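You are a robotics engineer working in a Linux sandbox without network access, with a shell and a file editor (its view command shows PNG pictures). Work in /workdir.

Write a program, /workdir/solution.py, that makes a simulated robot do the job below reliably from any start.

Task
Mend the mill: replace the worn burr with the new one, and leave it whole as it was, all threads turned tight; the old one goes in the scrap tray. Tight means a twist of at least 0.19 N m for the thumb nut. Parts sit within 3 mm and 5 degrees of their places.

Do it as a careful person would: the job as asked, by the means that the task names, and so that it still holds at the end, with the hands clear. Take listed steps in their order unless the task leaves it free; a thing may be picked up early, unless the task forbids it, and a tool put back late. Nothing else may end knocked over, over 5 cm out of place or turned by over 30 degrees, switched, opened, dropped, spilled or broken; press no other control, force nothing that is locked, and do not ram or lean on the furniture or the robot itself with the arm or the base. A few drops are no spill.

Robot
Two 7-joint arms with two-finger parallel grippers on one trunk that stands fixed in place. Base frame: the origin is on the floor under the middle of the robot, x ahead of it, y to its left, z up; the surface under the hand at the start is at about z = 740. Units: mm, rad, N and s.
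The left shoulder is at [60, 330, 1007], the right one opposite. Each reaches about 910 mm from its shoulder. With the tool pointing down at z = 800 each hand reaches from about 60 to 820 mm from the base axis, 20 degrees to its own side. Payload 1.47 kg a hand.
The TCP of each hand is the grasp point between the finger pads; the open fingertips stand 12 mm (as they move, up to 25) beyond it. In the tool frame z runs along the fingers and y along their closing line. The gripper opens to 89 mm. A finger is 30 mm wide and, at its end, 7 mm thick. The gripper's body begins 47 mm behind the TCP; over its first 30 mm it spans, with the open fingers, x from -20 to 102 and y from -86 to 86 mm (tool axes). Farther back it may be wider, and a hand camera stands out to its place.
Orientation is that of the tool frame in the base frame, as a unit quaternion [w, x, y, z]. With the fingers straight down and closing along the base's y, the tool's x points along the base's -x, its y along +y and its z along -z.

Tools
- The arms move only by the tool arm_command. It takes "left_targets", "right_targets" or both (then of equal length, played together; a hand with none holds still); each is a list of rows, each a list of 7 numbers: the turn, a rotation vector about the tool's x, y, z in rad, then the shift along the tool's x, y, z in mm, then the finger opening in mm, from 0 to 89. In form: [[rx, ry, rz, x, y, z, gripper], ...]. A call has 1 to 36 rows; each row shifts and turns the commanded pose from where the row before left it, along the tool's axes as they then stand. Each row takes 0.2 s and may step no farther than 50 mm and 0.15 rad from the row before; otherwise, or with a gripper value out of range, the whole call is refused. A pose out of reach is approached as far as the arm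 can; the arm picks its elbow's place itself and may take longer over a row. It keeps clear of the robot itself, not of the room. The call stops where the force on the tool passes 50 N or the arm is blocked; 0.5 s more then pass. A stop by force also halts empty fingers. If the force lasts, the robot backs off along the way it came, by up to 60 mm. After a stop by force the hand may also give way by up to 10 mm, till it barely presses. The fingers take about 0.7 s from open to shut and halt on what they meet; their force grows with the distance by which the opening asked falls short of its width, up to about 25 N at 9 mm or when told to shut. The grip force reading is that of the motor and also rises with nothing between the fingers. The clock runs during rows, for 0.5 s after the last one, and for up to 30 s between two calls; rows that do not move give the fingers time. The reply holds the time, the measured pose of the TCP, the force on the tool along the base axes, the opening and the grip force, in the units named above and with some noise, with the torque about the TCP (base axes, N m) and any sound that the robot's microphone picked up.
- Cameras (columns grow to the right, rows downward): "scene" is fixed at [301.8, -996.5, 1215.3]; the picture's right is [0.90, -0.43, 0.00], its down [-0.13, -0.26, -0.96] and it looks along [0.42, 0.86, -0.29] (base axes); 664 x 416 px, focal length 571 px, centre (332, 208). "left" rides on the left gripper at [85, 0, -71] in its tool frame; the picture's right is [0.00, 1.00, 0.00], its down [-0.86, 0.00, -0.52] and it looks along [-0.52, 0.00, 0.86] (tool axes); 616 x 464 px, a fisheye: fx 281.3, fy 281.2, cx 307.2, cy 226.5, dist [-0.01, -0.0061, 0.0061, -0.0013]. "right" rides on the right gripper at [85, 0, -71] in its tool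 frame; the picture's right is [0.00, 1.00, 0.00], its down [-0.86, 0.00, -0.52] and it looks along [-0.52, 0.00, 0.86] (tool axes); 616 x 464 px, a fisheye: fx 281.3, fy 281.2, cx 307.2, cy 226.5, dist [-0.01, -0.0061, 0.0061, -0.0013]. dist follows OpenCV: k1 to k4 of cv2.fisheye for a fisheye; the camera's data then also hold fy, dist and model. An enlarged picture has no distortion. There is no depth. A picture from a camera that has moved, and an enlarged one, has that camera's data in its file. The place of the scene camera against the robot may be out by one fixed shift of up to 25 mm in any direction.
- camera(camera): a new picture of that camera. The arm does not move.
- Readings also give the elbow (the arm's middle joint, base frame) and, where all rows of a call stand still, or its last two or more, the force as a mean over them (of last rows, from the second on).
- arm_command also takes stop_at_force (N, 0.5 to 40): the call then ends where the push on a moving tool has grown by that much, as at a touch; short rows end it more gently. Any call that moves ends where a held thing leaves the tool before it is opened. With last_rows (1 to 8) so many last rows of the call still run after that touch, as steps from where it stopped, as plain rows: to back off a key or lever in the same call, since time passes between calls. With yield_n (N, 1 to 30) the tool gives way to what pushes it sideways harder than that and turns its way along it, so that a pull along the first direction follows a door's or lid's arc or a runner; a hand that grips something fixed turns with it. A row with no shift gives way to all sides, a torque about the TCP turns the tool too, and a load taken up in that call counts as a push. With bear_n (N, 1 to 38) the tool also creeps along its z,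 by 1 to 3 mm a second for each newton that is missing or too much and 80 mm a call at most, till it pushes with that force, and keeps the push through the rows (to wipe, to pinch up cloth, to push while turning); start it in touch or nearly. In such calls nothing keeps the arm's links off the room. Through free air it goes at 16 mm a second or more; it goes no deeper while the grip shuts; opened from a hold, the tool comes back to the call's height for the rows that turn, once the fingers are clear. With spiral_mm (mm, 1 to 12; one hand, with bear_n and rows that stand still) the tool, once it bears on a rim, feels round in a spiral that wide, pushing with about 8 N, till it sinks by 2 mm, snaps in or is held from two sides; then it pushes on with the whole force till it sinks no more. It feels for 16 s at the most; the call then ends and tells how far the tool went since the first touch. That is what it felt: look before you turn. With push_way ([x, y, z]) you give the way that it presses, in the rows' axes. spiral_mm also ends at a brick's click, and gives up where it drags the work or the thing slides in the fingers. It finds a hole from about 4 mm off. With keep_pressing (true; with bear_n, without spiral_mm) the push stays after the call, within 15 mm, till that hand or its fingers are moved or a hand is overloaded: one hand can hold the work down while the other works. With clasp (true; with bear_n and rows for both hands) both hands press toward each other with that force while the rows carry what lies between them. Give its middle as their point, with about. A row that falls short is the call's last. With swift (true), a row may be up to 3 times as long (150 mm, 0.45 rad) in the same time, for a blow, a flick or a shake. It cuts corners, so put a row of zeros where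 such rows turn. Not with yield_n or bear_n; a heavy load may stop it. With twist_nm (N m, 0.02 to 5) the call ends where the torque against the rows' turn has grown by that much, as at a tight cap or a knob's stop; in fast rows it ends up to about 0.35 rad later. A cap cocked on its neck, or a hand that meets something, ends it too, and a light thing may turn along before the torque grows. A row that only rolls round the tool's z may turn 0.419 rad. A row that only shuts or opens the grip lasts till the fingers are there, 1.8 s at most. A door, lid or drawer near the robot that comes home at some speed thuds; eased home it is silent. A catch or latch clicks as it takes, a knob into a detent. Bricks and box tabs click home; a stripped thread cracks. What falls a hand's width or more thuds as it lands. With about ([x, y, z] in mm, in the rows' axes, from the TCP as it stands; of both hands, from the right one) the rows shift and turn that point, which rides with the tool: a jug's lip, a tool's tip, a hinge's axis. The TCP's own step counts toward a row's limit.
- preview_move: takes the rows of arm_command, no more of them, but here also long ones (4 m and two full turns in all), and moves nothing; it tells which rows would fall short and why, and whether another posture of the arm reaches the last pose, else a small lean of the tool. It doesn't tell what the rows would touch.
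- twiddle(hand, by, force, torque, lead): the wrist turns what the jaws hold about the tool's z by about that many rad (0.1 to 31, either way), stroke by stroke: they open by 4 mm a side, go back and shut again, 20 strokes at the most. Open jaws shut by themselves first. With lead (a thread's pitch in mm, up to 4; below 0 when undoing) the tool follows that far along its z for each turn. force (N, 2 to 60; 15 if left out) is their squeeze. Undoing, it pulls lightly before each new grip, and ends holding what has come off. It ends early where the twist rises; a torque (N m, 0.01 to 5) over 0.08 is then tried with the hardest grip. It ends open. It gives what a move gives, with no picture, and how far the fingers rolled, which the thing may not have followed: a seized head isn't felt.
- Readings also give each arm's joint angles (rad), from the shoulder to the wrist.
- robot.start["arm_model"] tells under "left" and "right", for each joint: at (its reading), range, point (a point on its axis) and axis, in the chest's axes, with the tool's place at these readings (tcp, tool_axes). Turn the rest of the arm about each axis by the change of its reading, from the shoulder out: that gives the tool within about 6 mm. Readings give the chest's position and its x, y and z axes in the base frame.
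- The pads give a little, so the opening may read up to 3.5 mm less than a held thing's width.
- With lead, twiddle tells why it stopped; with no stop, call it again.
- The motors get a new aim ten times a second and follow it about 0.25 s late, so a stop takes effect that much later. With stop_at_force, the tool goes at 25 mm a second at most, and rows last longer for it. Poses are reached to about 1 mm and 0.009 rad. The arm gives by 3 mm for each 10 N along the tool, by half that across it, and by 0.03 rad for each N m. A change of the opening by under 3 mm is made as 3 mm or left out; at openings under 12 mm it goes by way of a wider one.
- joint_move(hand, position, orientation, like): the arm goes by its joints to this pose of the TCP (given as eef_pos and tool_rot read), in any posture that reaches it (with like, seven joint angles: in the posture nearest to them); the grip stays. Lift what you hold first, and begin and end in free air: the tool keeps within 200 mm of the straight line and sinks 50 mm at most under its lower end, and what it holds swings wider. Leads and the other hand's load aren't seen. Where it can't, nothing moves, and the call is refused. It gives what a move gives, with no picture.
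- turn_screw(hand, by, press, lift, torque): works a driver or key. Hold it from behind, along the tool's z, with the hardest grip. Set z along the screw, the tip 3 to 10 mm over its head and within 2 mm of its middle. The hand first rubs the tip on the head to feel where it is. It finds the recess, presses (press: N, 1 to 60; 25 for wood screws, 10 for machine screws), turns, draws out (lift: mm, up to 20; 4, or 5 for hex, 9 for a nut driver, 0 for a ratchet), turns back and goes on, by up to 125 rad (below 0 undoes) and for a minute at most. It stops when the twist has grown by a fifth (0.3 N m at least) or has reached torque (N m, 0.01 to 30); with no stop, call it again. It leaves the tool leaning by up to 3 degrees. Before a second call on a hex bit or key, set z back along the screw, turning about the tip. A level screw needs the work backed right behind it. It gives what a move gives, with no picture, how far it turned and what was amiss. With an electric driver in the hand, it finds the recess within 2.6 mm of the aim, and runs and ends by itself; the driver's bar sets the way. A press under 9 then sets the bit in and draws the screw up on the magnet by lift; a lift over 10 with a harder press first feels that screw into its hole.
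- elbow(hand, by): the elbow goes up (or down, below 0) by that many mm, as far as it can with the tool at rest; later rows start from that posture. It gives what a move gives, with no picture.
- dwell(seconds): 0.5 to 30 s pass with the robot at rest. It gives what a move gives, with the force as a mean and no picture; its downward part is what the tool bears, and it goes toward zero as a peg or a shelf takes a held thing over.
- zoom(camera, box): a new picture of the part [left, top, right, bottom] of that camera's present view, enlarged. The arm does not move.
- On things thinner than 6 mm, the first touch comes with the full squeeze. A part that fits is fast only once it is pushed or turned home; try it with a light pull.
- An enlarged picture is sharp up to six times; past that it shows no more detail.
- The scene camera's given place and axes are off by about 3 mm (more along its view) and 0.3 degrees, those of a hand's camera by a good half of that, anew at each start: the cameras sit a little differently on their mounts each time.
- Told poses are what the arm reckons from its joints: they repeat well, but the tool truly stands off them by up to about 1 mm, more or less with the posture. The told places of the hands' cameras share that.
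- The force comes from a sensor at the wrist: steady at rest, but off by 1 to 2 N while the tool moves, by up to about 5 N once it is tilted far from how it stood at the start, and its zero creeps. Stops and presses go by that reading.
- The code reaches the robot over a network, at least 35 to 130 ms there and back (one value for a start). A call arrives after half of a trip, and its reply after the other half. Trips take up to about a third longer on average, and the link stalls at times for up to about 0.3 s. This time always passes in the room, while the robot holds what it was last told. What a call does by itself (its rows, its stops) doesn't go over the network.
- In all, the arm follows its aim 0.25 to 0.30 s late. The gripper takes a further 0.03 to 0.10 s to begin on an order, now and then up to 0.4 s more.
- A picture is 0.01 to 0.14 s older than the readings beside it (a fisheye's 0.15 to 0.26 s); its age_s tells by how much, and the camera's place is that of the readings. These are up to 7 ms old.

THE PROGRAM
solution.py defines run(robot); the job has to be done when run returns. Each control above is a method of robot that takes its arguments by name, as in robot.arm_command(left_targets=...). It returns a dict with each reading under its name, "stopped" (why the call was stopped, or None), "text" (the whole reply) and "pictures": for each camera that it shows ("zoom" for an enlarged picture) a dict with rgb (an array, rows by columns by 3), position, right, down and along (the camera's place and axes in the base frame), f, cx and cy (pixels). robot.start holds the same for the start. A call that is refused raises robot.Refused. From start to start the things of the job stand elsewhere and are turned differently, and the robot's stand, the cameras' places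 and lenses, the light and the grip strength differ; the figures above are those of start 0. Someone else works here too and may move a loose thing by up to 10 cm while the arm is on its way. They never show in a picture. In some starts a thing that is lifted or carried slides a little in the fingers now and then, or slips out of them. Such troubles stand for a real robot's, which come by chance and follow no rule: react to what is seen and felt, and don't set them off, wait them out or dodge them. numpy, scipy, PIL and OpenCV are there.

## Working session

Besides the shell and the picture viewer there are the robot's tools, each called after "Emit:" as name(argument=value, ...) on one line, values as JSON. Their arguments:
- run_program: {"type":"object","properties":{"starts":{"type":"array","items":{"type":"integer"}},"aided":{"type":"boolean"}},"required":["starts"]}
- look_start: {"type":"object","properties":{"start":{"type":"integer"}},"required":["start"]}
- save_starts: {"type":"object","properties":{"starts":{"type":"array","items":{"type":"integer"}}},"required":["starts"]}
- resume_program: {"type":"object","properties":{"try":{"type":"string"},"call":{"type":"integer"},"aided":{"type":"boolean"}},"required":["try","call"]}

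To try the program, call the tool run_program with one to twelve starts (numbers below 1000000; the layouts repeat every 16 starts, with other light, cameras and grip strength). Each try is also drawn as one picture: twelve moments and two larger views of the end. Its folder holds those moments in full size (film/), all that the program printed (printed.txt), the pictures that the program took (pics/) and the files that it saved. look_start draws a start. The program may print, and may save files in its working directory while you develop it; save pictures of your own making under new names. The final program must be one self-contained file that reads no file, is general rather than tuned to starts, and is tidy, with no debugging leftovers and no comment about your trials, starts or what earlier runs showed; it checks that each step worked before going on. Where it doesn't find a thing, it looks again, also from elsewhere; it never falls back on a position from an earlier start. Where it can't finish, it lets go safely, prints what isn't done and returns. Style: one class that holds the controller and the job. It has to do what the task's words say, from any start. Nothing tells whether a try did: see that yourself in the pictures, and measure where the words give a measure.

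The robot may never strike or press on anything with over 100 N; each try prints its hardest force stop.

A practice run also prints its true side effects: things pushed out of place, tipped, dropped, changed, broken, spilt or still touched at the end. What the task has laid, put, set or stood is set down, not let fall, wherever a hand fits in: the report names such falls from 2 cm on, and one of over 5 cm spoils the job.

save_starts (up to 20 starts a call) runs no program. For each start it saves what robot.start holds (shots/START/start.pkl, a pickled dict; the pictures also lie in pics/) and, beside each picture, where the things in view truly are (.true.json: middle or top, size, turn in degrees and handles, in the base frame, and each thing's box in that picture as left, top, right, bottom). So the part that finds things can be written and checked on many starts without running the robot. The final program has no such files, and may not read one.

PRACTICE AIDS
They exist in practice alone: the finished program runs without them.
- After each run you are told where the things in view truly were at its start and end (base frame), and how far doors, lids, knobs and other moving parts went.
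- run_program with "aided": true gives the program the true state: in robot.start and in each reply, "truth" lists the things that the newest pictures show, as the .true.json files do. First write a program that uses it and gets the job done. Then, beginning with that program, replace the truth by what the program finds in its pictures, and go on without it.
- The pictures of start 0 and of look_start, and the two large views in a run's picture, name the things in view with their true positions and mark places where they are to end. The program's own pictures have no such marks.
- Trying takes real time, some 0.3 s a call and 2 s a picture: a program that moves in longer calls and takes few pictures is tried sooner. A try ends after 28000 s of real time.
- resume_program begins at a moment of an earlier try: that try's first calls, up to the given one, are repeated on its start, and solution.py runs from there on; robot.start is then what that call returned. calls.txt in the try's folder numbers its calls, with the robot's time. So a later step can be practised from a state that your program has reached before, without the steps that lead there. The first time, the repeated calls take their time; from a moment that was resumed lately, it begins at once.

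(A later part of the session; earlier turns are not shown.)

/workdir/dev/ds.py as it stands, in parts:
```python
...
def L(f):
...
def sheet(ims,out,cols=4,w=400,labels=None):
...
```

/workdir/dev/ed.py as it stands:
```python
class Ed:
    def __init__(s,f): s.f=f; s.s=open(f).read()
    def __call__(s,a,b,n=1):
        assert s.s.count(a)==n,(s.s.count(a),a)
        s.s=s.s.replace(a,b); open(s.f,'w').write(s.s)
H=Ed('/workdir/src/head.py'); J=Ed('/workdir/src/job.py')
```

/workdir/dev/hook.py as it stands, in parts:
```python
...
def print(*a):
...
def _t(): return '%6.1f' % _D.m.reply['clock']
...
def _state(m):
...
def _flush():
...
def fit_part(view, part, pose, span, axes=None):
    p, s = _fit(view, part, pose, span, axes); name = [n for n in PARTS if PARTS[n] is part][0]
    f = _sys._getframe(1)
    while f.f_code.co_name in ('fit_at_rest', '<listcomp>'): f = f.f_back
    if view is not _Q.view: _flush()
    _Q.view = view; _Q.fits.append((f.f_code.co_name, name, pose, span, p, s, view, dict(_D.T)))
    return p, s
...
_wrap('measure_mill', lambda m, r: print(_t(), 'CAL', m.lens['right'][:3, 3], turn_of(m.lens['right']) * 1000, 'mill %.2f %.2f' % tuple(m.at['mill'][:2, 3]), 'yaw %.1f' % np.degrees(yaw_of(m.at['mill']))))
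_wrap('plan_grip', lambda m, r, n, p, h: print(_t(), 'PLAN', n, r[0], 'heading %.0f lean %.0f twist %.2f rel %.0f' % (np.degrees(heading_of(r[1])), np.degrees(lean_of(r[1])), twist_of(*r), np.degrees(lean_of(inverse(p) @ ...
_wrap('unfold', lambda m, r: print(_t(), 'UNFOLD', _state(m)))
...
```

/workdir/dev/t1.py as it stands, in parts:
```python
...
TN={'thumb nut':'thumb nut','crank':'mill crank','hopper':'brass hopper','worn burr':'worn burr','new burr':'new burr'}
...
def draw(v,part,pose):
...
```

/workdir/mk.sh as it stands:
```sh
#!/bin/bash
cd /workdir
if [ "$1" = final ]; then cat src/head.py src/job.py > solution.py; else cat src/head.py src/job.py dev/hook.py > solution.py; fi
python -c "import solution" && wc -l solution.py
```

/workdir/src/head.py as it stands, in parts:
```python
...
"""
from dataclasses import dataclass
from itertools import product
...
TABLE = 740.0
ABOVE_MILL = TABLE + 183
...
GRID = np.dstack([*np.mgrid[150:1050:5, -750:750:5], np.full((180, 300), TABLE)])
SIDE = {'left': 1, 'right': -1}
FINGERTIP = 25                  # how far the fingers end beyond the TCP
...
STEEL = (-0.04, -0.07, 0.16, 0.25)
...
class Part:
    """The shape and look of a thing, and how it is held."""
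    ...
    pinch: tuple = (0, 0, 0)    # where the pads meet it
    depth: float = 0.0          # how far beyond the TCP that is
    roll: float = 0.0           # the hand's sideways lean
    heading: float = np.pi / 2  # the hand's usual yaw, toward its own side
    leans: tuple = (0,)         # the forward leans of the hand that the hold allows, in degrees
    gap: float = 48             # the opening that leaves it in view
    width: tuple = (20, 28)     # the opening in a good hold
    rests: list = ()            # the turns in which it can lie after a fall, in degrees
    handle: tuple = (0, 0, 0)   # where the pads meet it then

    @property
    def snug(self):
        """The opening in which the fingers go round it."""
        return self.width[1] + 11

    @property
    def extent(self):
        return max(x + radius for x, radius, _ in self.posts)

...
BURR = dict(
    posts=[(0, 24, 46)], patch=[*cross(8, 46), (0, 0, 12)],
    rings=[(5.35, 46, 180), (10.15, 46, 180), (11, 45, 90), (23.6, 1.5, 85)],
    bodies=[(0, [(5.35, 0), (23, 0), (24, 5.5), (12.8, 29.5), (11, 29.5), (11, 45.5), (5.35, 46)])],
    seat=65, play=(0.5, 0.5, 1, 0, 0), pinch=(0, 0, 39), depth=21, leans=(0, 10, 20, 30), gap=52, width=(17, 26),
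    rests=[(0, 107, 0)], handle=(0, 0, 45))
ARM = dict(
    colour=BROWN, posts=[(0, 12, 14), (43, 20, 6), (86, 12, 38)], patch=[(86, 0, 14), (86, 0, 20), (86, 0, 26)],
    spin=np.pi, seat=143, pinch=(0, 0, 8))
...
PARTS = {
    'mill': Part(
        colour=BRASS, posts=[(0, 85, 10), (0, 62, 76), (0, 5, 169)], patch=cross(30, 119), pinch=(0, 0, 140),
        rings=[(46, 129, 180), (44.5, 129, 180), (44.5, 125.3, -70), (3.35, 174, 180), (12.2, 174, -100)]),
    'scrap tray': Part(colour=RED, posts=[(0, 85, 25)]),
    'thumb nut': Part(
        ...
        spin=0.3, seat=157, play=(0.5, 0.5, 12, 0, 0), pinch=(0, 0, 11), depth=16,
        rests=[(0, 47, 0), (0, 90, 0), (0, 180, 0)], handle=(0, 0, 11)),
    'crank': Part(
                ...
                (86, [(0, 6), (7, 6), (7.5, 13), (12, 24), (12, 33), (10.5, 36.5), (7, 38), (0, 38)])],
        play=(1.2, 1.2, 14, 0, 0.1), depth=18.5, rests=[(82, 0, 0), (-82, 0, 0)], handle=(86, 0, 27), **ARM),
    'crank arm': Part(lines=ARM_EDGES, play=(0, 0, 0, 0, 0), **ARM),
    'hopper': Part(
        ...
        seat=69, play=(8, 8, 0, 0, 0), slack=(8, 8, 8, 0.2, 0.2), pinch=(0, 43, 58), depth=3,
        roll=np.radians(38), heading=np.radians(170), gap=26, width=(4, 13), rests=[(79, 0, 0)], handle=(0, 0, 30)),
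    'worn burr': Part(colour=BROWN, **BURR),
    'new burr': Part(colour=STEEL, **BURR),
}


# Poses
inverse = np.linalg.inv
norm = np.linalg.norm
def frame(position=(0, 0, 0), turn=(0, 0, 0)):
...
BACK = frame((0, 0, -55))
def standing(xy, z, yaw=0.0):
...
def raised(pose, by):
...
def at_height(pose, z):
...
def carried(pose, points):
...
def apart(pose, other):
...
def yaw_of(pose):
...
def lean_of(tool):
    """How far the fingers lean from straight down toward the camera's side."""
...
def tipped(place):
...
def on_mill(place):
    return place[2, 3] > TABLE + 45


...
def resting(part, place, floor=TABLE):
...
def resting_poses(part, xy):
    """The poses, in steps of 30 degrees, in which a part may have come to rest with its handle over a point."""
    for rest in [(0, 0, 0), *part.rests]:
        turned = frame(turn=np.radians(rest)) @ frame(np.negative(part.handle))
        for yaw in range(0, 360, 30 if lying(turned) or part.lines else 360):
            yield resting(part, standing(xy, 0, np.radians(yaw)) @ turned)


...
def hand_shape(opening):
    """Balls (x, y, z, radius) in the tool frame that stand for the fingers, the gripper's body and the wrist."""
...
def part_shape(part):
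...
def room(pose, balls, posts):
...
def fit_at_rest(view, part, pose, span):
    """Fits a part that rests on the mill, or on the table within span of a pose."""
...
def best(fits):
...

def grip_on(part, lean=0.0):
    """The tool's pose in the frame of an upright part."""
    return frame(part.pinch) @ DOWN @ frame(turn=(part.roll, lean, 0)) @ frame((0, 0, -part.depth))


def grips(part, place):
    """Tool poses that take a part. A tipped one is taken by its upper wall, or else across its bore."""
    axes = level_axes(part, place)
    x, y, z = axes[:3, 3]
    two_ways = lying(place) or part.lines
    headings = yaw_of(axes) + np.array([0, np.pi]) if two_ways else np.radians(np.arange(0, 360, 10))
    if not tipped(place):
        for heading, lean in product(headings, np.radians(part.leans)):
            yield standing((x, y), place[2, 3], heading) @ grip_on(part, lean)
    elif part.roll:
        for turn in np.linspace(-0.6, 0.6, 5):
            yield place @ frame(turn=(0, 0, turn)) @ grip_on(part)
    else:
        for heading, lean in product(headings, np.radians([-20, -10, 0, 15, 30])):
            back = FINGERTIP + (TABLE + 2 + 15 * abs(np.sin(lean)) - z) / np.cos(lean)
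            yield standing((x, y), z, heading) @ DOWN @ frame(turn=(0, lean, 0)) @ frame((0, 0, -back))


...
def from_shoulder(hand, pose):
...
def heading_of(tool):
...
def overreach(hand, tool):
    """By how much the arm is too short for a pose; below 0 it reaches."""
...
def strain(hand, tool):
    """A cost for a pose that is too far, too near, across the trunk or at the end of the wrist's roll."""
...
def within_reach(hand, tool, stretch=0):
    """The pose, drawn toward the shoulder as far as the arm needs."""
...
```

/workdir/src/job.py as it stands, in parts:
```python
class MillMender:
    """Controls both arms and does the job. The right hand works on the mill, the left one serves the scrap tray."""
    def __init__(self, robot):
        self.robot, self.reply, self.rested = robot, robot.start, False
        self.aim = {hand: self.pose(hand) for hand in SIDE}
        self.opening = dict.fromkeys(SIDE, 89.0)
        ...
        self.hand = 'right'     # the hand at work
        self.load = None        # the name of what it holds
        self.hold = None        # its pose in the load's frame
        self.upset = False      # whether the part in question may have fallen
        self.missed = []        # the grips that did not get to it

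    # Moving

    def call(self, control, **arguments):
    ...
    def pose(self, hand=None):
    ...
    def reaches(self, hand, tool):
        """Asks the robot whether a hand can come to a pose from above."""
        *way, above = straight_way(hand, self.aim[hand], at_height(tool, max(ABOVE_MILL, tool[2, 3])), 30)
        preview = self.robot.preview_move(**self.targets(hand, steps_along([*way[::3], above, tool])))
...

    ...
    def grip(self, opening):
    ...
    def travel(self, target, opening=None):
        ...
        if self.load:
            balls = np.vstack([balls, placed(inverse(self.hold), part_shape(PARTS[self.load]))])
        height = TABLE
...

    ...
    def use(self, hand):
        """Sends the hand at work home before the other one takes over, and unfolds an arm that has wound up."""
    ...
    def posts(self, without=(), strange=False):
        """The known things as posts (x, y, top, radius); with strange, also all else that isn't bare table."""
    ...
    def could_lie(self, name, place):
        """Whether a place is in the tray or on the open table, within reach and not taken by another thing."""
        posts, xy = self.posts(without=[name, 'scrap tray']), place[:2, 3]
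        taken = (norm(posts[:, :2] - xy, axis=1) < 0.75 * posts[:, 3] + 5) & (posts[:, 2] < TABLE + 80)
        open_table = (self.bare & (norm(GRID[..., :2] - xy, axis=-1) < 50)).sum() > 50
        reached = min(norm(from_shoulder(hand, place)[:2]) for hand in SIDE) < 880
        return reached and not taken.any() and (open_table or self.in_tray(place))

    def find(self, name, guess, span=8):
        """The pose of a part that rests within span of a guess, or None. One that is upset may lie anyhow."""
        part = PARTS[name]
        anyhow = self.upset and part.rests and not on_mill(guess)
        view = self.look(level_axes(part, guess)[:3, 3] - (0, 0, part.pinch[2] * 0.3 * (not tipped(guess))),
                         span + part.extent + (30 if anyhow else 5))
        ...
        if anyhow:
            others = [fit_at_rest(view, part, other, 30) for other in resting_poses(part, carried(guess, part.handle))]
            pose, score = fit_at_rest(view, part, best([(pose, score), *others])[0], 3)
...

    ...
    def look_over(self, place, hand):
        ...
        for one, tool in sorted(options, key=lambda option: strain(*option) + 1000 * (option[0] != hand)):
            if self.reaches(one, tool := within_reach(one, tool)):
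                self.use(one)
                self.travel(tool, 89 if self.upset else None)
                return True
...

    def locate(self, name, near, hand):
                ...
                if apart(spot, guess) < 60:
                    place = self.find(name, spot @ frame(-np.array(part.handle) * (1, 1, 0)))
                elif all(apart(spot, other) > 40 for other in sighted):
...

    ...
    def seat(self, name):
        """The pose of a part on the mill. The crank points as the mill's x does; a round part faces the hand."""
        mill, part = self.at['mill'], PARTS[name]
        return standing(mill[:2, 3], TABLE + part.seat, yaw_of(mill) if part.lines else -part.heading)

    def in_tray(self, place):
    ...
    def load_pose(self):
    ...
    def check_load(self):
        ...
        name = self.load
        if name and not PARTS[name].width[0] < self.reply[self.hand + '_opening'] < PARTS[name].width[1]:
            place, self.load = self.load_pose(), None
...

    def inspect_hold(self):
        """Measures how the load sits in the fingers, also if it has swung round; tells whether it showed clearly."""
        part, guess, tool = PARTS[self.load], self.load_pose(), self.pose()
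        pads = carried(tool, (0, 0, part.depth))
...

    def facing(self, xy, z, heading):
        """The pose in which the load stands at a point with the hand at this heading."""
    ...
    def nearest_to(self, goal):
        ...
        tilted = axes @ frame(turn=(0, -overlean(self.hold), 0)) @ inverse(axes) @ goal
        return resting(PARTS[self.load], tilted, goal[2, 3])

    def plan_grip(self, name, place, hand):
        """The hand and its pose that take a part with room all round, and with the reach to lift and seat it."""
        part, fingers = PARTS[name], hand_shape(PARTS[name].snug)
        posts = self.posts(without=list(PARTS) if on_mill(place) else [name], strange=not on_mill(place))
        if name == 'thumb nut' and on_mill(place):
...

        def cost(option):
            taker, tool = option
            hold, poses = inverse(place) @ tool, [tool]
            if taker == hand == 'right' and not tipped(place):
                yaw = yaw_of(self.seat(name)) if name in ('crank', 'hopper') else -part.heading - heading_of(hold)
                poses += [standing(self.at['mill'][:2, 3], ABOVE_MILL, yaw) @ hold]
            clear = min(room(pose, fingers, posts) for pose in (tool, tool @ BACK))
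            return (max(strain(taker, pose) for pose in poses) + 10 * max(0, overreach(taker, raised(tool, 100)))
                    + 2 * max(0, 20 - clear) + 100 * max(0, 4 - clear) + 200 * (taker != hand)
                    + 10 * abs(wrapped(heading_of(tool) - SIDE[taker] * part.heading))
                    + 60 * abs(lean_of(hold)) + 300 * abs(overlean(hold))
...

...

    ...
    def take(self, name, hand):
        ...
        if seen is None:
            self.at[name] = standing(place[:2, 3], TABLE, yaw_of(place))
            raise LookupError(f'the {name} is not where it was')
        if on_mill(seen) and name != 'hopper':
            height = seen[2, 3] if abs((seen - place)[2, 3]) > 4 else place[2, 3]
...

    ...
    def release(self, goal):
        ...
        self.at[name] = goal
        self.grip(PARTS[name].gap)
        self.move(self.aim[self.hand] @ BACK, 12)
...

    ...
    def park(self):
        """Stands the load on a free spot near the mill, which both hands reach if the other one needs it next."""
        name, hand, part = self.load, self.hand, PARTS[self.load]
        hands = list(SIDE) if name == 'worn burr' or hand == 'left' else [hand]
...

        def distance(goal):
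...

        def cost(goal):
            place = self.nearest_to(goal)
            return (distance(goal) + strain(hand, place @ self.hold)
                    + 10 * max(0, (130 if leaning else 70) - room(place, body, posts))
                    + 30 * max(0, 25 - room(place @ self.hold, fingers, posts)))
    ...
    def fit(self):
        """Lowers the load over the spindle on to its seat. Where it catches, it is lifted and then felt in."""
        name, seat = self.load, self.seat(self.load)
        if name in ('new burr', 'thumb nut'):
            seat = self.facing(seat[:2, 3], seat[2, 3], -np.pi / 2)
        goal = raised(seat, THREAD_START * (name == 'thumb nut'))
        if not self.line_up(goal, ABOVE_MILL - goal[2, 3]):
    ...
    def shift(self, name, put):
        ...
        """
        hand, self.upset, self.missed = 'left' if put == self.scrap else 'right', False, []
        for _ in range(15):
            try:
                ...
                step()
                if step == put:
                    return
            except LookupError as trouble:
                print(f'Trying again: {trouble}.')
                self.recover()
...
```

View /workdir/runs/031_start59/film.png

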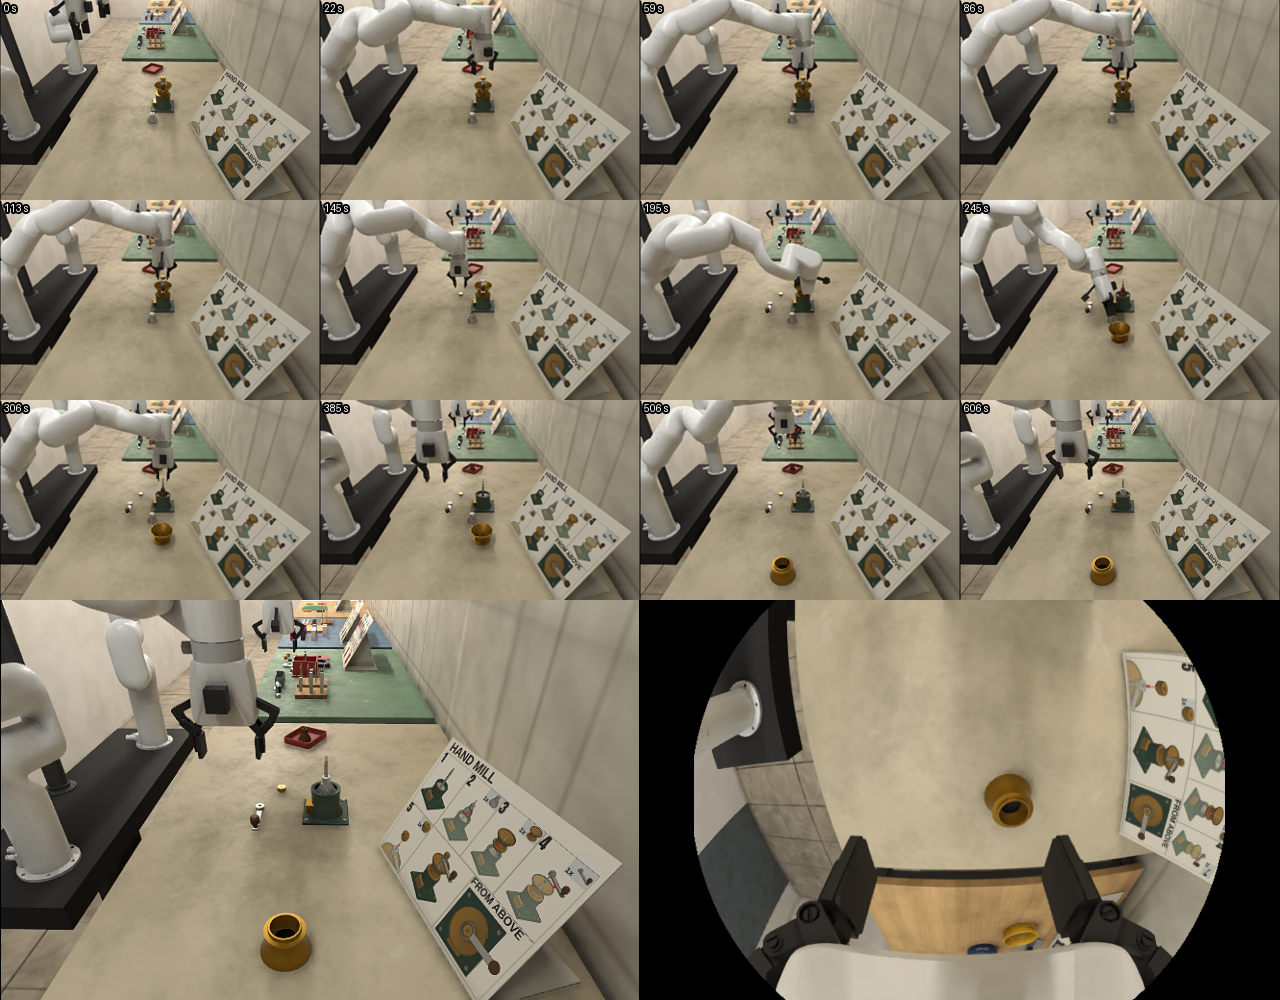

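View /workdir/pics/s1.png

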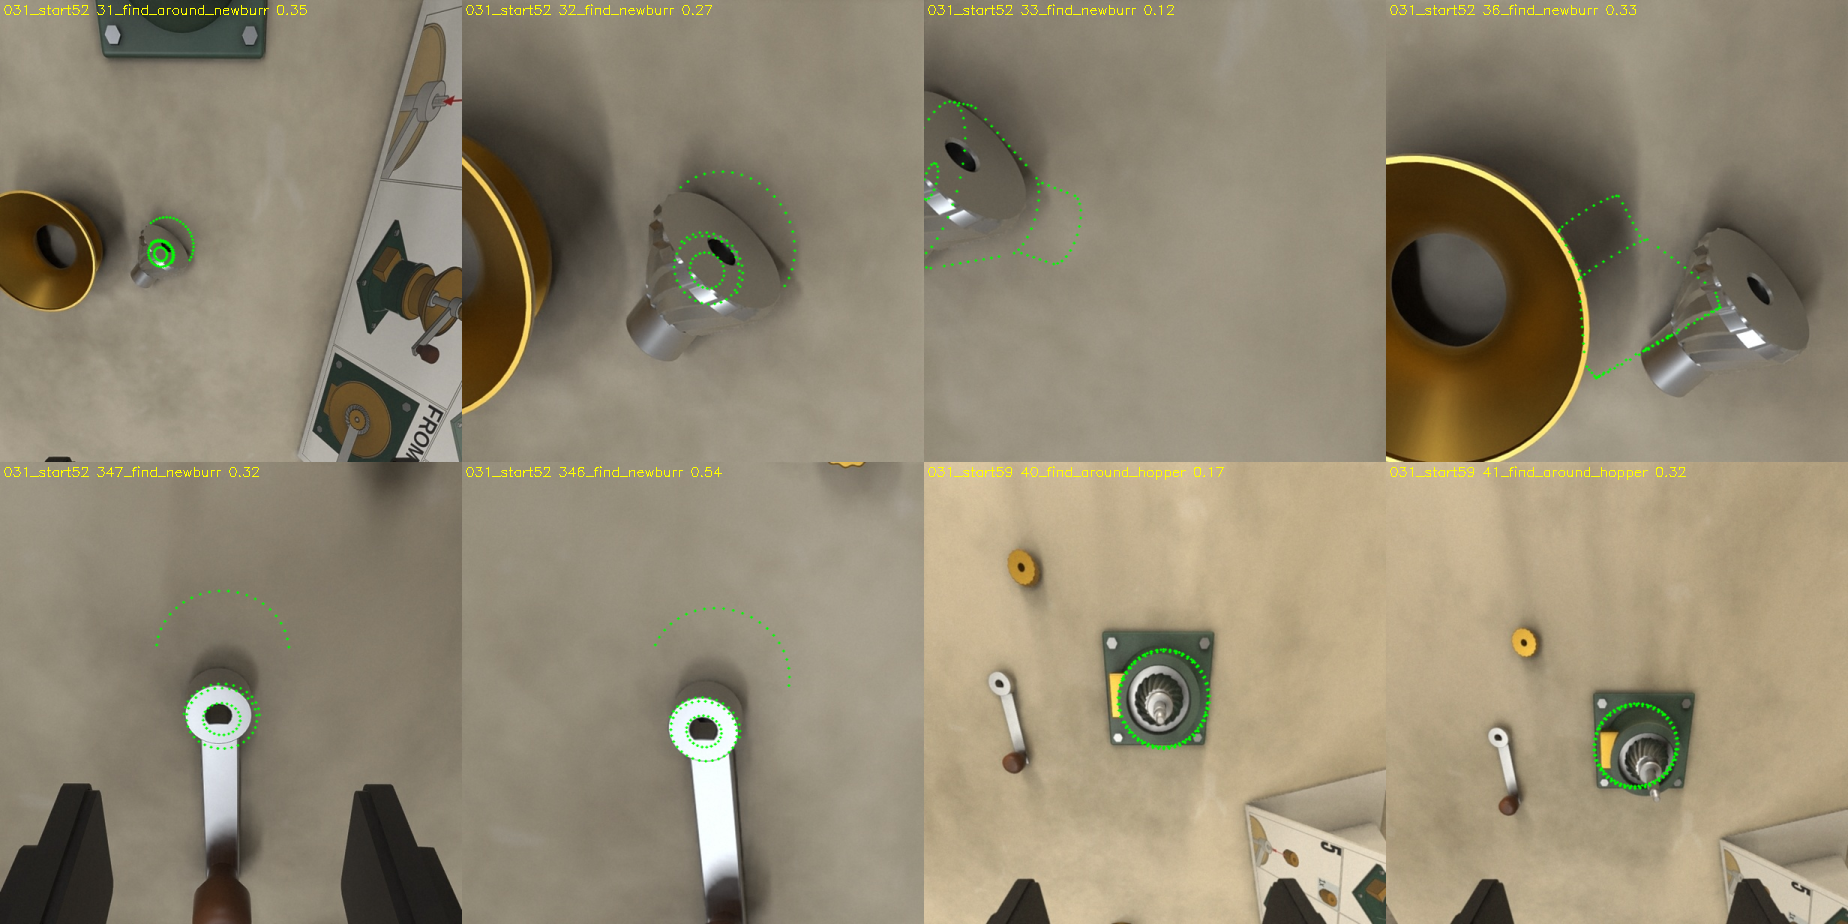

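```bash
cd /workdir && grep PREVIEW runs/031_start53/log.txt | sed -n '1,2p;30,31p' | cut -c1-150; grep -A8 "PREVIEW" runs/031_start53/log.txt | grep -v PREVIEW | cut -c1-170 | head -6;  grep -n "preview" runs/031_start53/calls.txt | head -3 | cut -c1-300; grep -B2 -A3 "fell short" runs/031_start43/log.txt | cut -c1-200 | head; awk '$2>=460 && $2<=482' runs/031_start43/calls.txt | cut -c1-160 | head -20
```

```text
 264.0    PREVIEW no left [ 475.3  124.3 1040. ] lean -0
 267.9    PREVIEW no left [475.  123.9 800. ] lean -0
 267.9    PREVIEW no left [475.  131.  798.7] lean 20
 267.9    PREVIEW no left [471.8 125.7 799.7] lean 10
 267.9    23 find_around worn burr span 130 score 0.87 at [475.1 124.6 740. ] tilt 0 d [-0.3 -0.2  0. ] [0. 0. 0.] err [1.1 0.6 0. ] yaw -90.0 tilt 0
 267.9    24 find worn burr span 8 score 0.83 at [475.  123.9 740. ] tilt 0 d [ 0.7 -0.1  0. ] [0. 0. 0.] err [ 1.  -0.1  0. ] yaw -90.0 tilt 0
 267.9 PLAN worn burr left heading 90 lean -0 twist -1.11 rel -0
 282.9    25 find worn burr span 12 score 0.89 at [475.2 125.8 740. ] tilt 0 d [-1.9  0.2  0. ] [0. 0. 0.] err [1.2 1.8 0. ] yaw -90.0 tilt 0
 282.9 PLAN worn burr left heading 90 lean -0 twist -1.11 rel -0
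 290.7 TOOK worn burr l p [474.9 125.6 814.7] ln -0 tw -1.11 F [ 0.1  0.1 -1.9] T -0.02 o 20.9 q [ 0.2  0.2  0.2  2.3 -0.1  0.7 -1. ]
7:7 10.2 s preview_move
13:13 13.9 s preview_move
38:38 46.3 s preview_move
 462.2    43 find hopper span 3 score 0.97 at [524.8  76.8 740. ] tilt 0 d [0.1 0.  0. ] [0. 0. 0.] err [-0.2  1.8  0. ] yaw -1.0 tilt 0 alt 0:0.98 80:0.28
 462.2 PLAN hopper right heading -120 lean -0 twist 0.40 rel -0
Trying again: the right hand fell short of its aim.
 488.8    44 find_around hopper span 130 score 0.97 at [526.5  75.5 740. ] tilt 0 d [ 1.7 -1.3  0. ] [0. 0. 0.] err [1.5 0.5 0. ] yaw -1.0 tilt 0
 488.8    45 find hopper span 3 score 0.98 at [526.   75.6 740. ] tilt 0 d [ 0. -0.  0.] [0. 0. 0.] err [1.  0.6 0. ] yaw -1.0 tilt 0 alt 0:0.98 80:0.28
 488.8    PREVIEW no left [518.3  31.4 800.4] lean -0
308 461.1 s arm_command
309 462.2 s dwell
310 462.3 s camera
311 462.4 s zoom
312 463.2 s zoom
313 470.4 s preview_move
314 473.2 s arm_command
315 477.2 s arm_command
```

```bash
cd /workdir && sed -n '313,320p' runs/031_start43/calls.txt; grep -h "PLAN hopper" runs/0{24,27,30,31}_*/log.txt | awk '{print $4,$6}' | sort | uniq -c | sort -rn | head -20 | tr '\n' ';'; cat > solution.py <<'E'
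def run(robot):
    print(robot.start['text'])
E
```

```text
313 470.4 s preview_move
314 473.2 s arm_command
315 477.2 s arm_command
316 482.4 s arm_command
317 485.2 s arm_command
318 485.3 s preview_move
319 487.7 s arm_command
320 488.8 s dwell
    180 right -170;     22 left 170;      4 right 170;      2 right 30;      2 right 160;      2 right -40;      2 left 70;      1 right -56;      1 right -55;      1 right -50;      1 right -120;      1 left 120;
```

Emit:
resume_program(try="031_start43", call=315, aided=true)

```text
start 43: the program ran to its end; ended at 477 s after 0 calls; force stops 0; side effects: none; picture: runs/032_start43/film.png
truly, at the start (base frame, mm): new burr middle [630.0, -239.0, 763.0], turned -140.0 degrees; brass hopper middle [680.0, -110.0, 839.0], turned -90.0 degrees; mill crank middle [680.0, -153.0, 902.0], turned -90.0 degrees; thumb nut middle [680.0, -110.0, 905.0], turned -90.0 degrees; worn burr middle [680.0, -110.0, 828.0], turned -90.0 degrees; scrap top [603.0, 367.0, 744.0], turned -120.0 degrees
truly, at the end (base frame, mm): new burr middle [680.0, -110.0, 828.0], turned -126.0 degrees; brass hopper middle [525.0, 75.0, 770.0], turned -1.0 degrees; mill crank middle [524.0, -219.0, 759.0], turned -90.0 degrees; thumb nut middle [525.0, -51.0, 748.0], turned -6.0 degrees; worn burr middle [602.0, 363.0, 767.0], turned -90.0 degrees; scrap top [603.0, 367.0, 744.0], turned -120.0 degrees; scrap tray middle [603.0, 367.0, 752.0], turned -120.0 degrees
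clock: 477.2
left_eef_pos: [520.5, 399.7, 1059.5]
left_tool_rot: [-0.001, -0.706, 0.708, 0.001]
left_force: [-0.1, 0.0, -0.1]
left_wrist_torque: [0.01, -0.01, -0.01]
left_opening: 88.8
left_grasp_force: 0.0
left_joint angles: [0.038, -0.045, -0.183, 1.826, -0.009, 1.363, -1.716]
left_elbow: [98.1, 338.1, 1302.0]
right_eef_pos: [566.6, 18.9, 943.9]
right_tool_rot: [-0.282, 0.819, 0.473, -0.163]
right_force: [-0.3, 0.2, 0.2]
right_wrist_torque: [-0.04, -0.05, -0.02]
right_opening: 88.8
right_grasp_force: 0.0
right_joint angles: [0.267, 1.014, 0.342, 0.682, 0.278, 1.829, -0.518]
right_elbow: [321.0, -241.0, 1119.9]
right joints allow a turn about the tool's z of: [3.665, -2.618]
chest position: [0.1, -0.1, 1006.9]
chest axes: [[1.0, 0.0, -0.0001], [0.0, 1.0, 0.0], [0.0001, 0.0, 1.0]]
```

Emit:
resume_program(try="031_start43", call=316, aided=true)

```text
start 43: the program ran to its end; ended at 482 s after 0 calls; force stops 0; side effects: none; picture: runs/033_start43/film.png
truly, at the start (base frame, mm): new burr middle [630.0, -239.0, 763.0], turned -140.0 degrees; brass hopper middle [680.0, -110.0, 839.0], turned -90.0 degrees; mill crank middle [680.0, -153.0, 902.0], turned -90.0 degrees; thumb nut middle [680.0, -110.0, 905.0], turned -90.0 degrees; worn burr middle [680.0, -110.0, 828.0], turned -90.0 degrees; scrap top [603.0, 367.0, 744.0], turned -120.0 degrees
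truly, at the end (base frame, mm): new burr middle [680.0, -110.0, 828.0], turned -126.0 degrees; brass hopper middle [525.0, 75.0, 770.0], turned -1.0 degrees; mill crank middle [524.0, -219.0, 759.0], turned -90.0 degrees; thumb nut middle [525.0, -51.0, 748.0], turned -6.0 degrees; worn burr middle [602.0, 363.0, 767.0], turned -90.0 degrees; scrap top [603.0, 367.0, 744.0], turned -120.0 degrees; scrap tray middle [603.0, 367.0, 752.0], turned -120.0 degrees
clock: 482.4
left_eef_pos: [520.5, 399.6, 1059.6]
left_tool_rot: [-0.001, -0.706, 0.708, 0.001]
left_force: [-0.3, 0.1, -0.1]
left_wrist_torque: [0.0, -0.04, -0.01]
left_opening: 88.8
left_grasp_force: 0.0
left_joint angles: [0.038, -0.045, -0.183, 1.826, -0.009, 1.363, -1.716]
left_elbow: [98.1, 338.1, 1302.0]
right_eef_pos: [581.4, 29.0, 843.6]
right_tool_rot: [-0.282, 0.819, 0.473, -0.162]
right_force: [-0.4, -0.1, -0.1]
right_wrist_torque: [-0.01, -0.05, -0.04]
right_opening: 88.8
right_grasp_force: 0.0
right_joint angles: [0.291, 1.18, 0.325, 0.658, 0.248, 1.7, -0.585]
right_elbow: [333.0, -231.0, 1072.9]
right joints allow a turn about the tool's z of: [3.665, -2.618]
chest position: [-0.0, -0.1, 1006.9]
chest axes: [[1.0, 0.0, 0.0], [0.0, 1.0, 0.0], [0.0, 0.0, 1.0]]
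```

```bash
cd /workdir/dev && python - <<'E'
from t1 import *
p=standing((524.8,76.8),740,np.radians(-120)); t=p@grip_on(PARTS['hopper']); print((t@BACK)[:3,3], overreach('right',t@BACK), overreach('right',t), overreach('right',at_height(t@BACK,944)))
E
```

```text
[592.96  37.45 843.7 ] 19.469729349938348 -2.880219654453299 35.39398939236378
```

```bash
cd /workdir/dev && cat > e.py <<'E'
from ed import *
H("from dataclasses import dataclass","from dataclasses import dataclass, replace")
H('''    handle: tuple = (0, 0, 0)   # where the pads meet it then
''','''    handle: tuple = (0, 0, 0)   # where the pads meet it then
    heart: tuple = (0, 0, 0)    # the middle of what shows its colour
''')
H("rests=[(0, 107, 0)], handle=(0, 0, 45))","rests=[(0, 107, 0)], handle=(0, 0, 45), heart=(0, 0, 20))")
H("rests=[(0, 47, 0), (0, 90, 0), (0, 180, 0)], handle=(0, 0, 11)),","rests=[(0, 47, 0), (0, 90, 0), (0, 180, 0)], handle=(0, 0, 11), heart=(0, 0, 11)),")
H("play=(1.2, 1.2, 14, 0, 0.1), depth=18.5, rests=[(82, 0, 0), (-82, 0, 0)], handle=(86, 0, 27), **ARM),",
  "play=(1.2, 1.2, 14, 0, 0.1), depth=18.5,\n        rests=[(82, 0, 0), (-82, 0, 0)], handle=(86, 0, 27), heart=(86, 0, 27), **ARM),")
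H("gap=26, width=(4, 13), rests=[(79, 0, 0)], handle=(0, 0, 30)),","gap=26, width=(4, 13),\n        rests=[(79, 0, 0), (180, 0, 0)], handle=(0, 0, 30), heart=(0, 0, 30)),")
H('''    'new burr': Part(colour=STEEL, **BURR),
}
''','''    'new burr': Part(colour=STEEL, **BURR),
}
UPTURNED_HOPPER = replace(PARTS['hopper'], handle=(0, 0, 10), depth=5, roll=0.0, gap=89, width=(66, 78))
''')
H("    return place[2, 3] > TABLE + 45\n","    return place[2, 3] > TABLE + 45 and not tipped(place)\n")
H("with its handle over a point","with its heart over a point")
H("frame(np.negative(part.handle))","frame(np.negative(part.heart))")
H('''def grip_on(part, lean=0.0):''','''def to_hold(name, place):
    """The part, as it is held when taken from this pose."""
    return UPTURNED_HOPPER if name == 'hopper' and place[2, 2] < -0.9 else PARTS[name]


def grip_on(part, lean=0.0):''')
H("back = FINGERTIP + (TABLE + 2 + 15 * abs(np.sin(lean)) - z) / np.cos(lean)","back = max(5, FINGERTIP + (TABLE + 2 + 15 * abs(np.sin(lean)) - z) / np.cos(lean))")

J('''        self.load = None        # the name of what it holds
''','''        self.part = None        # the part that it takes or holds
        self.load = None        # the name of what it holds
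''')
J('''        self.missed = []        # the grips that did not get to it
''','''        self.missed = []        # the grips that did not get to it
        self.doubted = []       # the places at which a closer look did not show it
        self.handed = 0         # how often the other hand has brought it nearer
''')
J('''        """Asks the robot whether a hand can come to a pose from above."""
''','''        """Puts a hand to work and asks the robot whether it can come to a pose from above."""
        self.use(hand)
''')
J("part_shape(PARTS[self.load])","part_shape(self.part)")
J('''        posts, xy = self.posts(without=[name, 'scrap tray']), place[:2, 3]
        taken = (norm(posts[:, :2] - xy, axis=1) < 0.75 * posts[:, 3] + 5) & (posts[:, 2] < TABLE + 80)
        open_table = (self.bare & (norm(GRID[..., :2] - xy, axis=-1) < 50)).sum() > 50
        reached = min(norm(from_shoulder(hand, place)[:2]) for hand in SIDE) < 880
        return reached and not taken.any() and (open_table or self.in_tray(place))
''','''        posts, xy, radius = self.posts(without=[name, 'scrap tray']), place[:2, 3], PARTS[name].posts[0][1]
        taken = (norm(posts[:, :2] - xy, axis=1) < 0.72 * (posts[:, 3] + radius)) & (posts[:, 2] < TABLE + 80)
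        open_table = (self.bare & (norm(GRID[..., :2] - xy, axis=-1) < 50)).sum() > 50
        reached = min(norm(from_shoulder(hand, place)[:2]) for hand in SIDE) < 880
        doubts = sum(apart(place, other) < 20 for other in self.doubted)
        return reached and doubts < 2 and not taken.any() and (open_table or self.in_tray(place))
''')
J("resting_poses(part, carried(guess, part.handle))","resting_poses(part, carried(guess, part.heart))")
J("frame(-np.array(part.handle) * (1, 1, 0))","frame(np.multiply(part.heart, (-1, -1, 0)))")
J('''            if self.reaches(one, tool := within_reach(one, tool)):
                self.use(one)
''','''            if self.reaches(one, tool := within_reach(one, tool)):
''')
J('''        """The pose of a part on the mill. The crank points as the mill's x does; a round part faces the hand."""
        mill, part = self.at['mill'], PARTS[name]
        return standing(mill[:2, 3], TABLE + part.seat, yaw_of(mill) if part.lines else -part.heading)
''','''        """The pose of a part on the mill. The crank points as the mill's x does."""
        return raised(self.at['mill'], PARTS[name].seat)

    def seat_for(self, name, hold):
        """The pose on the mill for a part that is held so. A round one is turned to suit the hand."""
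        seat, part = self.seat(name), PARTS[name]
        return seat if part.lines else standing(seat[:2, 3], seat[2, 3], -part.heading - heading_of(hold))
''')
J("not PARTS[name].width[0] < self.reply[self.hand + '_opening'] < PARTS[name].width[1]:","not self.part.width[0] < self.reply[self.hand + '_opening'] < self.part.width[1]:")
J("part, guess, tool = PARTS[self.load], self.load_pose(), self.pose()","part, guess, tool = self.part, self.load_pose(), self.pose()")
J("resting(PARTS[self.load], tilted, goal[2, 3])","resting(self.part, tilted, goal[2, 3])")
J('''    def plan_grip(self, name, place, hand):
        """The hand and its pose that take a part with room all round, and with the reach to lift and seat it."""
        part, fingers = PARTS[name], hand_shape(PARTS[name].snug)
''','''    def plan_grip(self, name, hand):
        """The hand and its pose that take a part with room all round, and with the reach to lift and seat it."""
        part, place, fingers = self.part, self.at[name], hand_shape(self.part.snug)
''')
J('''            hold, poses = inverse(place) @ tool, [tool]
            if taker == hand == 'right' and not tipped(place):
                yaw = yaw_of(self.seat(name)) if name in ('crank', 'hopper') else -part.heading - heading_of(hold)
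                poses += [standing(self.at['mill'][:2, 3], ABOVE_MILL, yaw) @ hold]
            clear = min(room(pose, fingers, posts) for pose in (tool, tool @ BACK))
''','''            hold, poses = inverse(place) @ tool, [tool, tool @ BACK]
            clear = min(room(pose, fingers, posts) for pose in poses)
            if taker == hand == 'right' and not tipped(place):
                poses.append(at_height(self.seat_for(name, hold), ABOVE_MILL) @ hold)
''')
J("+ 200 * (taker != hand)\n","+ 200 * 4 ** self.handed * (taker != hand)\n")
J('''        part = PARTS[name]
        taker, tool = self.plan_grip(name, self.at[name], hand)
''','''        self.part = part = to_hold(name, self.at[name])
        taker, tool = self.plan_grip(name, hand)
''')
J('''            self.at[name] = standing(place[:2, 3], TABLE, yaw_of(place))
            raise LookupError(f'the {name} is not where it was')''','''            self.at[name] = standing(place[:2, 3], TABLE, yaw_of(place))
            self.doubted.append(place)
            raise LookupError(f'the {name} is not where it was')''')
J("self.grip(PARTS[name].gap)","self.grip(self.part.gap)")
J("name, hand, part = self.load, self.hand, PARTS[self.load]","name, hand, part = self.load, self.hand, self.part")
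J('''            return (distance(goal) + strain(hand, place @ self.hold)
''','''            return (distance(goal) + max(strain(hand, place @ self.hold @ step) for step in (np.eye(4), BACK))
''')
J('''        name, seat = self.load, self.seat(self.load)
        if name in ('new burr', 'thumb nut'):
            seat = self.facing(seat[:2, 3], seat[2, 3], -np.pi / 2)
''','''        name, seat = self.load, self.seat_for(self.load, self.hold)
''')
J('''        hand, self.upset, self.missed = 'left' if put == self.scrap else 'right', False, []
''','''        hand = 'left' if put == self.scrap else 'right'
        self.upset, self.missed, self.doubted, self.handed = False, [], [], 0
''')
J('''                if step == put:
                    return
''','''                if step == put:
                    return
                self.handed += self.hand != hand
''')
E
PYTHONPATH=. python e.py
python - <<'E'
import re
s=open('hook.py').read()
s=s.replace("name = [n for n in PARTS if PARTS[n] is part][0]","name = ([n for n in PARTS if PARTS[n] is part] + ['hopper'])[0]")
s=s.replace("lambda m, r, n, p, h: print(_t(), 'PLAN'","lambda m, r, n, h: print(_t(), 'PLAN'").replace("lean_of(inverse(p) @ r[1])","lean_of(inverse(m.at[n]) @ r[1])")
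s+='''_rec = MillMender.recover
def recover(m):
    _flush(); print(_t(), 'RECOVER', _state(m)); _rec(m)
MillMender.recover = recover
'''
open('hook.py','w').write(s)
E
cd ..; ./mk.sh; awk 'length>120{print FILENAME": "FNR}' src/*.py; cat mki.sh dev/inject.py; cd dev; cat > t17.py <<'E'
from t1 import *
for m in [(680,-160),(680,-110),(630,-110),(630,-60),(630,-10),(630,40)]:
    t=standing(m,809,np.radians(-170))@grip_on(PARTS['hopper']); print(m,[round(overreach('right',x)) for x in (t,t@BACK,raised(t,100),raised(t,114))])
ims=[]
for f in ['031_start52/32','031_start52/36','031_start59/45','031_start59/46','031_start59/54','031_start59/59']:
    v=L(glob.glob(f'/workdir/runs/{f}_find_*.pkl')[0]); part=PARTS[v['name']]; t=v['truth'][TN[v['name']]]
    g=standing(v['found'][:2,3] if 'start52/36' not in f else (585,-205),740); t0=time.time()
    fits=[fit_at_rest(v,part,o,30) for o in resting_poses(part,carried(g,part.heart))]
    p,s=fit_at_rest(v,part,best(fits)[0],3); print(f,'%.2f'%s,'tilt %.0f'%np.degrees(np.arccos(p[2,2])),carried(p,(0,0,23 if 'burr' in v['name'] else 30)),t['centre'],'%.1fs'%(time.time()-t0))
    ims.append(draw(v,part,p))
sheet(ims,'/workdir/pics/s1.png',3,560)
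E
python t17.py
```

```text
1317 solution.py
#!/bin/bash
cd /workdir; (cat src/head.py src/job.py dev/hook.py; echo "SCENARIOS = $1"; cat dev/inject.py) > solution.py; python -c "import solution" && wc -l solution.py


# ---- dev: injected drops ----
_LAY = {655: 0, 709: 1, 736: 2, 534: 3, 667: 4, 749: 5, 443: 6, 607: 7, 591: 8, 821: 9, 630: 11, 662: 12, 627: 13, 641: 14, 615: 15}
_SCEN = SCENARIOS
class _I: todo = None; count = {}
_take = MillMender.take
def take(m, name, hand):
    _take(m, name, hand)
    if _I.todo is None:
        x = [t for t in m.robot.start['truth'] if t['name'] == 'new burr']
        x = int(round(x[0]['centre'][0] if x else _D.T['new burr']['centre'][0]))
        _I.todo = list(_SCEN.get(_LAY.get(x, 10), []))
    _I.count[name] = _I.count.get(name, 0) + 1
    if _I.todo and _I.todo[0][0] == name and _I.count[name] >= _I.todo[0][1]:
        _, _, where, z, turn = _I.todo.pop(0)
        xy = m.at['mill'][:2, 3] + where
        goal = m.facing(xy, z, -PARTS[name].heading)
        m.travel(raised(goal, 10) @ m.hold)
        m.move(frame(goal[:3, 3], np.radians(turn)) @ frame(-goal[:3, 3]) @ goal @ m.hold)
        m.grip(70); m.call('dwell', seconds=2); m.grip(0)
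        print('DROPPED', name, _true(name)[1]['centre'], _true(name)[1]['yaw'], _true(name)[1]['tilt'])
        m.check_load()
MillMender.take = take
(680, -160) [-54, -40, -37, -33]
(680, -110) [-54, -43, -37, -34]
(630, -110) [-104, -92, -85, -82]
(630, -60) [-100, -92, -82, -78]
(630, -10) [-91, -86, -75, -71]
(630, 40) [-79, -77, -63, -60]
031_start52/32 0.49 tilt 107 [ 593.62 -213.92  757.91] [594.0, -216.0, 757.0] 4.0s
031_start52/36 0.47 tilt 107 [ 593.35 -214.73  757.93] [594.0, -216.0, 757.0] 3.7s
031_start59/45 0.90 tilt 180 [ 611.51 -549.01  770.  ] [574.0, -531.0, 778.0] 5.3s
031_start59/46 0.90 tilt 180 [ 611.48 -548.86  770.  ] [574.0, -531.0, 778.0] 5.3s
031_start59/54 0.86 tilt 180 [ 610.95 -548.87  770.  ] [574.0, -531.0, 778.0] 6.3s
031_start59/59 0.68 tilt 180 [ 611.21 -549.89  770.  ] [574.0, -531.0, 778.0] 5.8s
```

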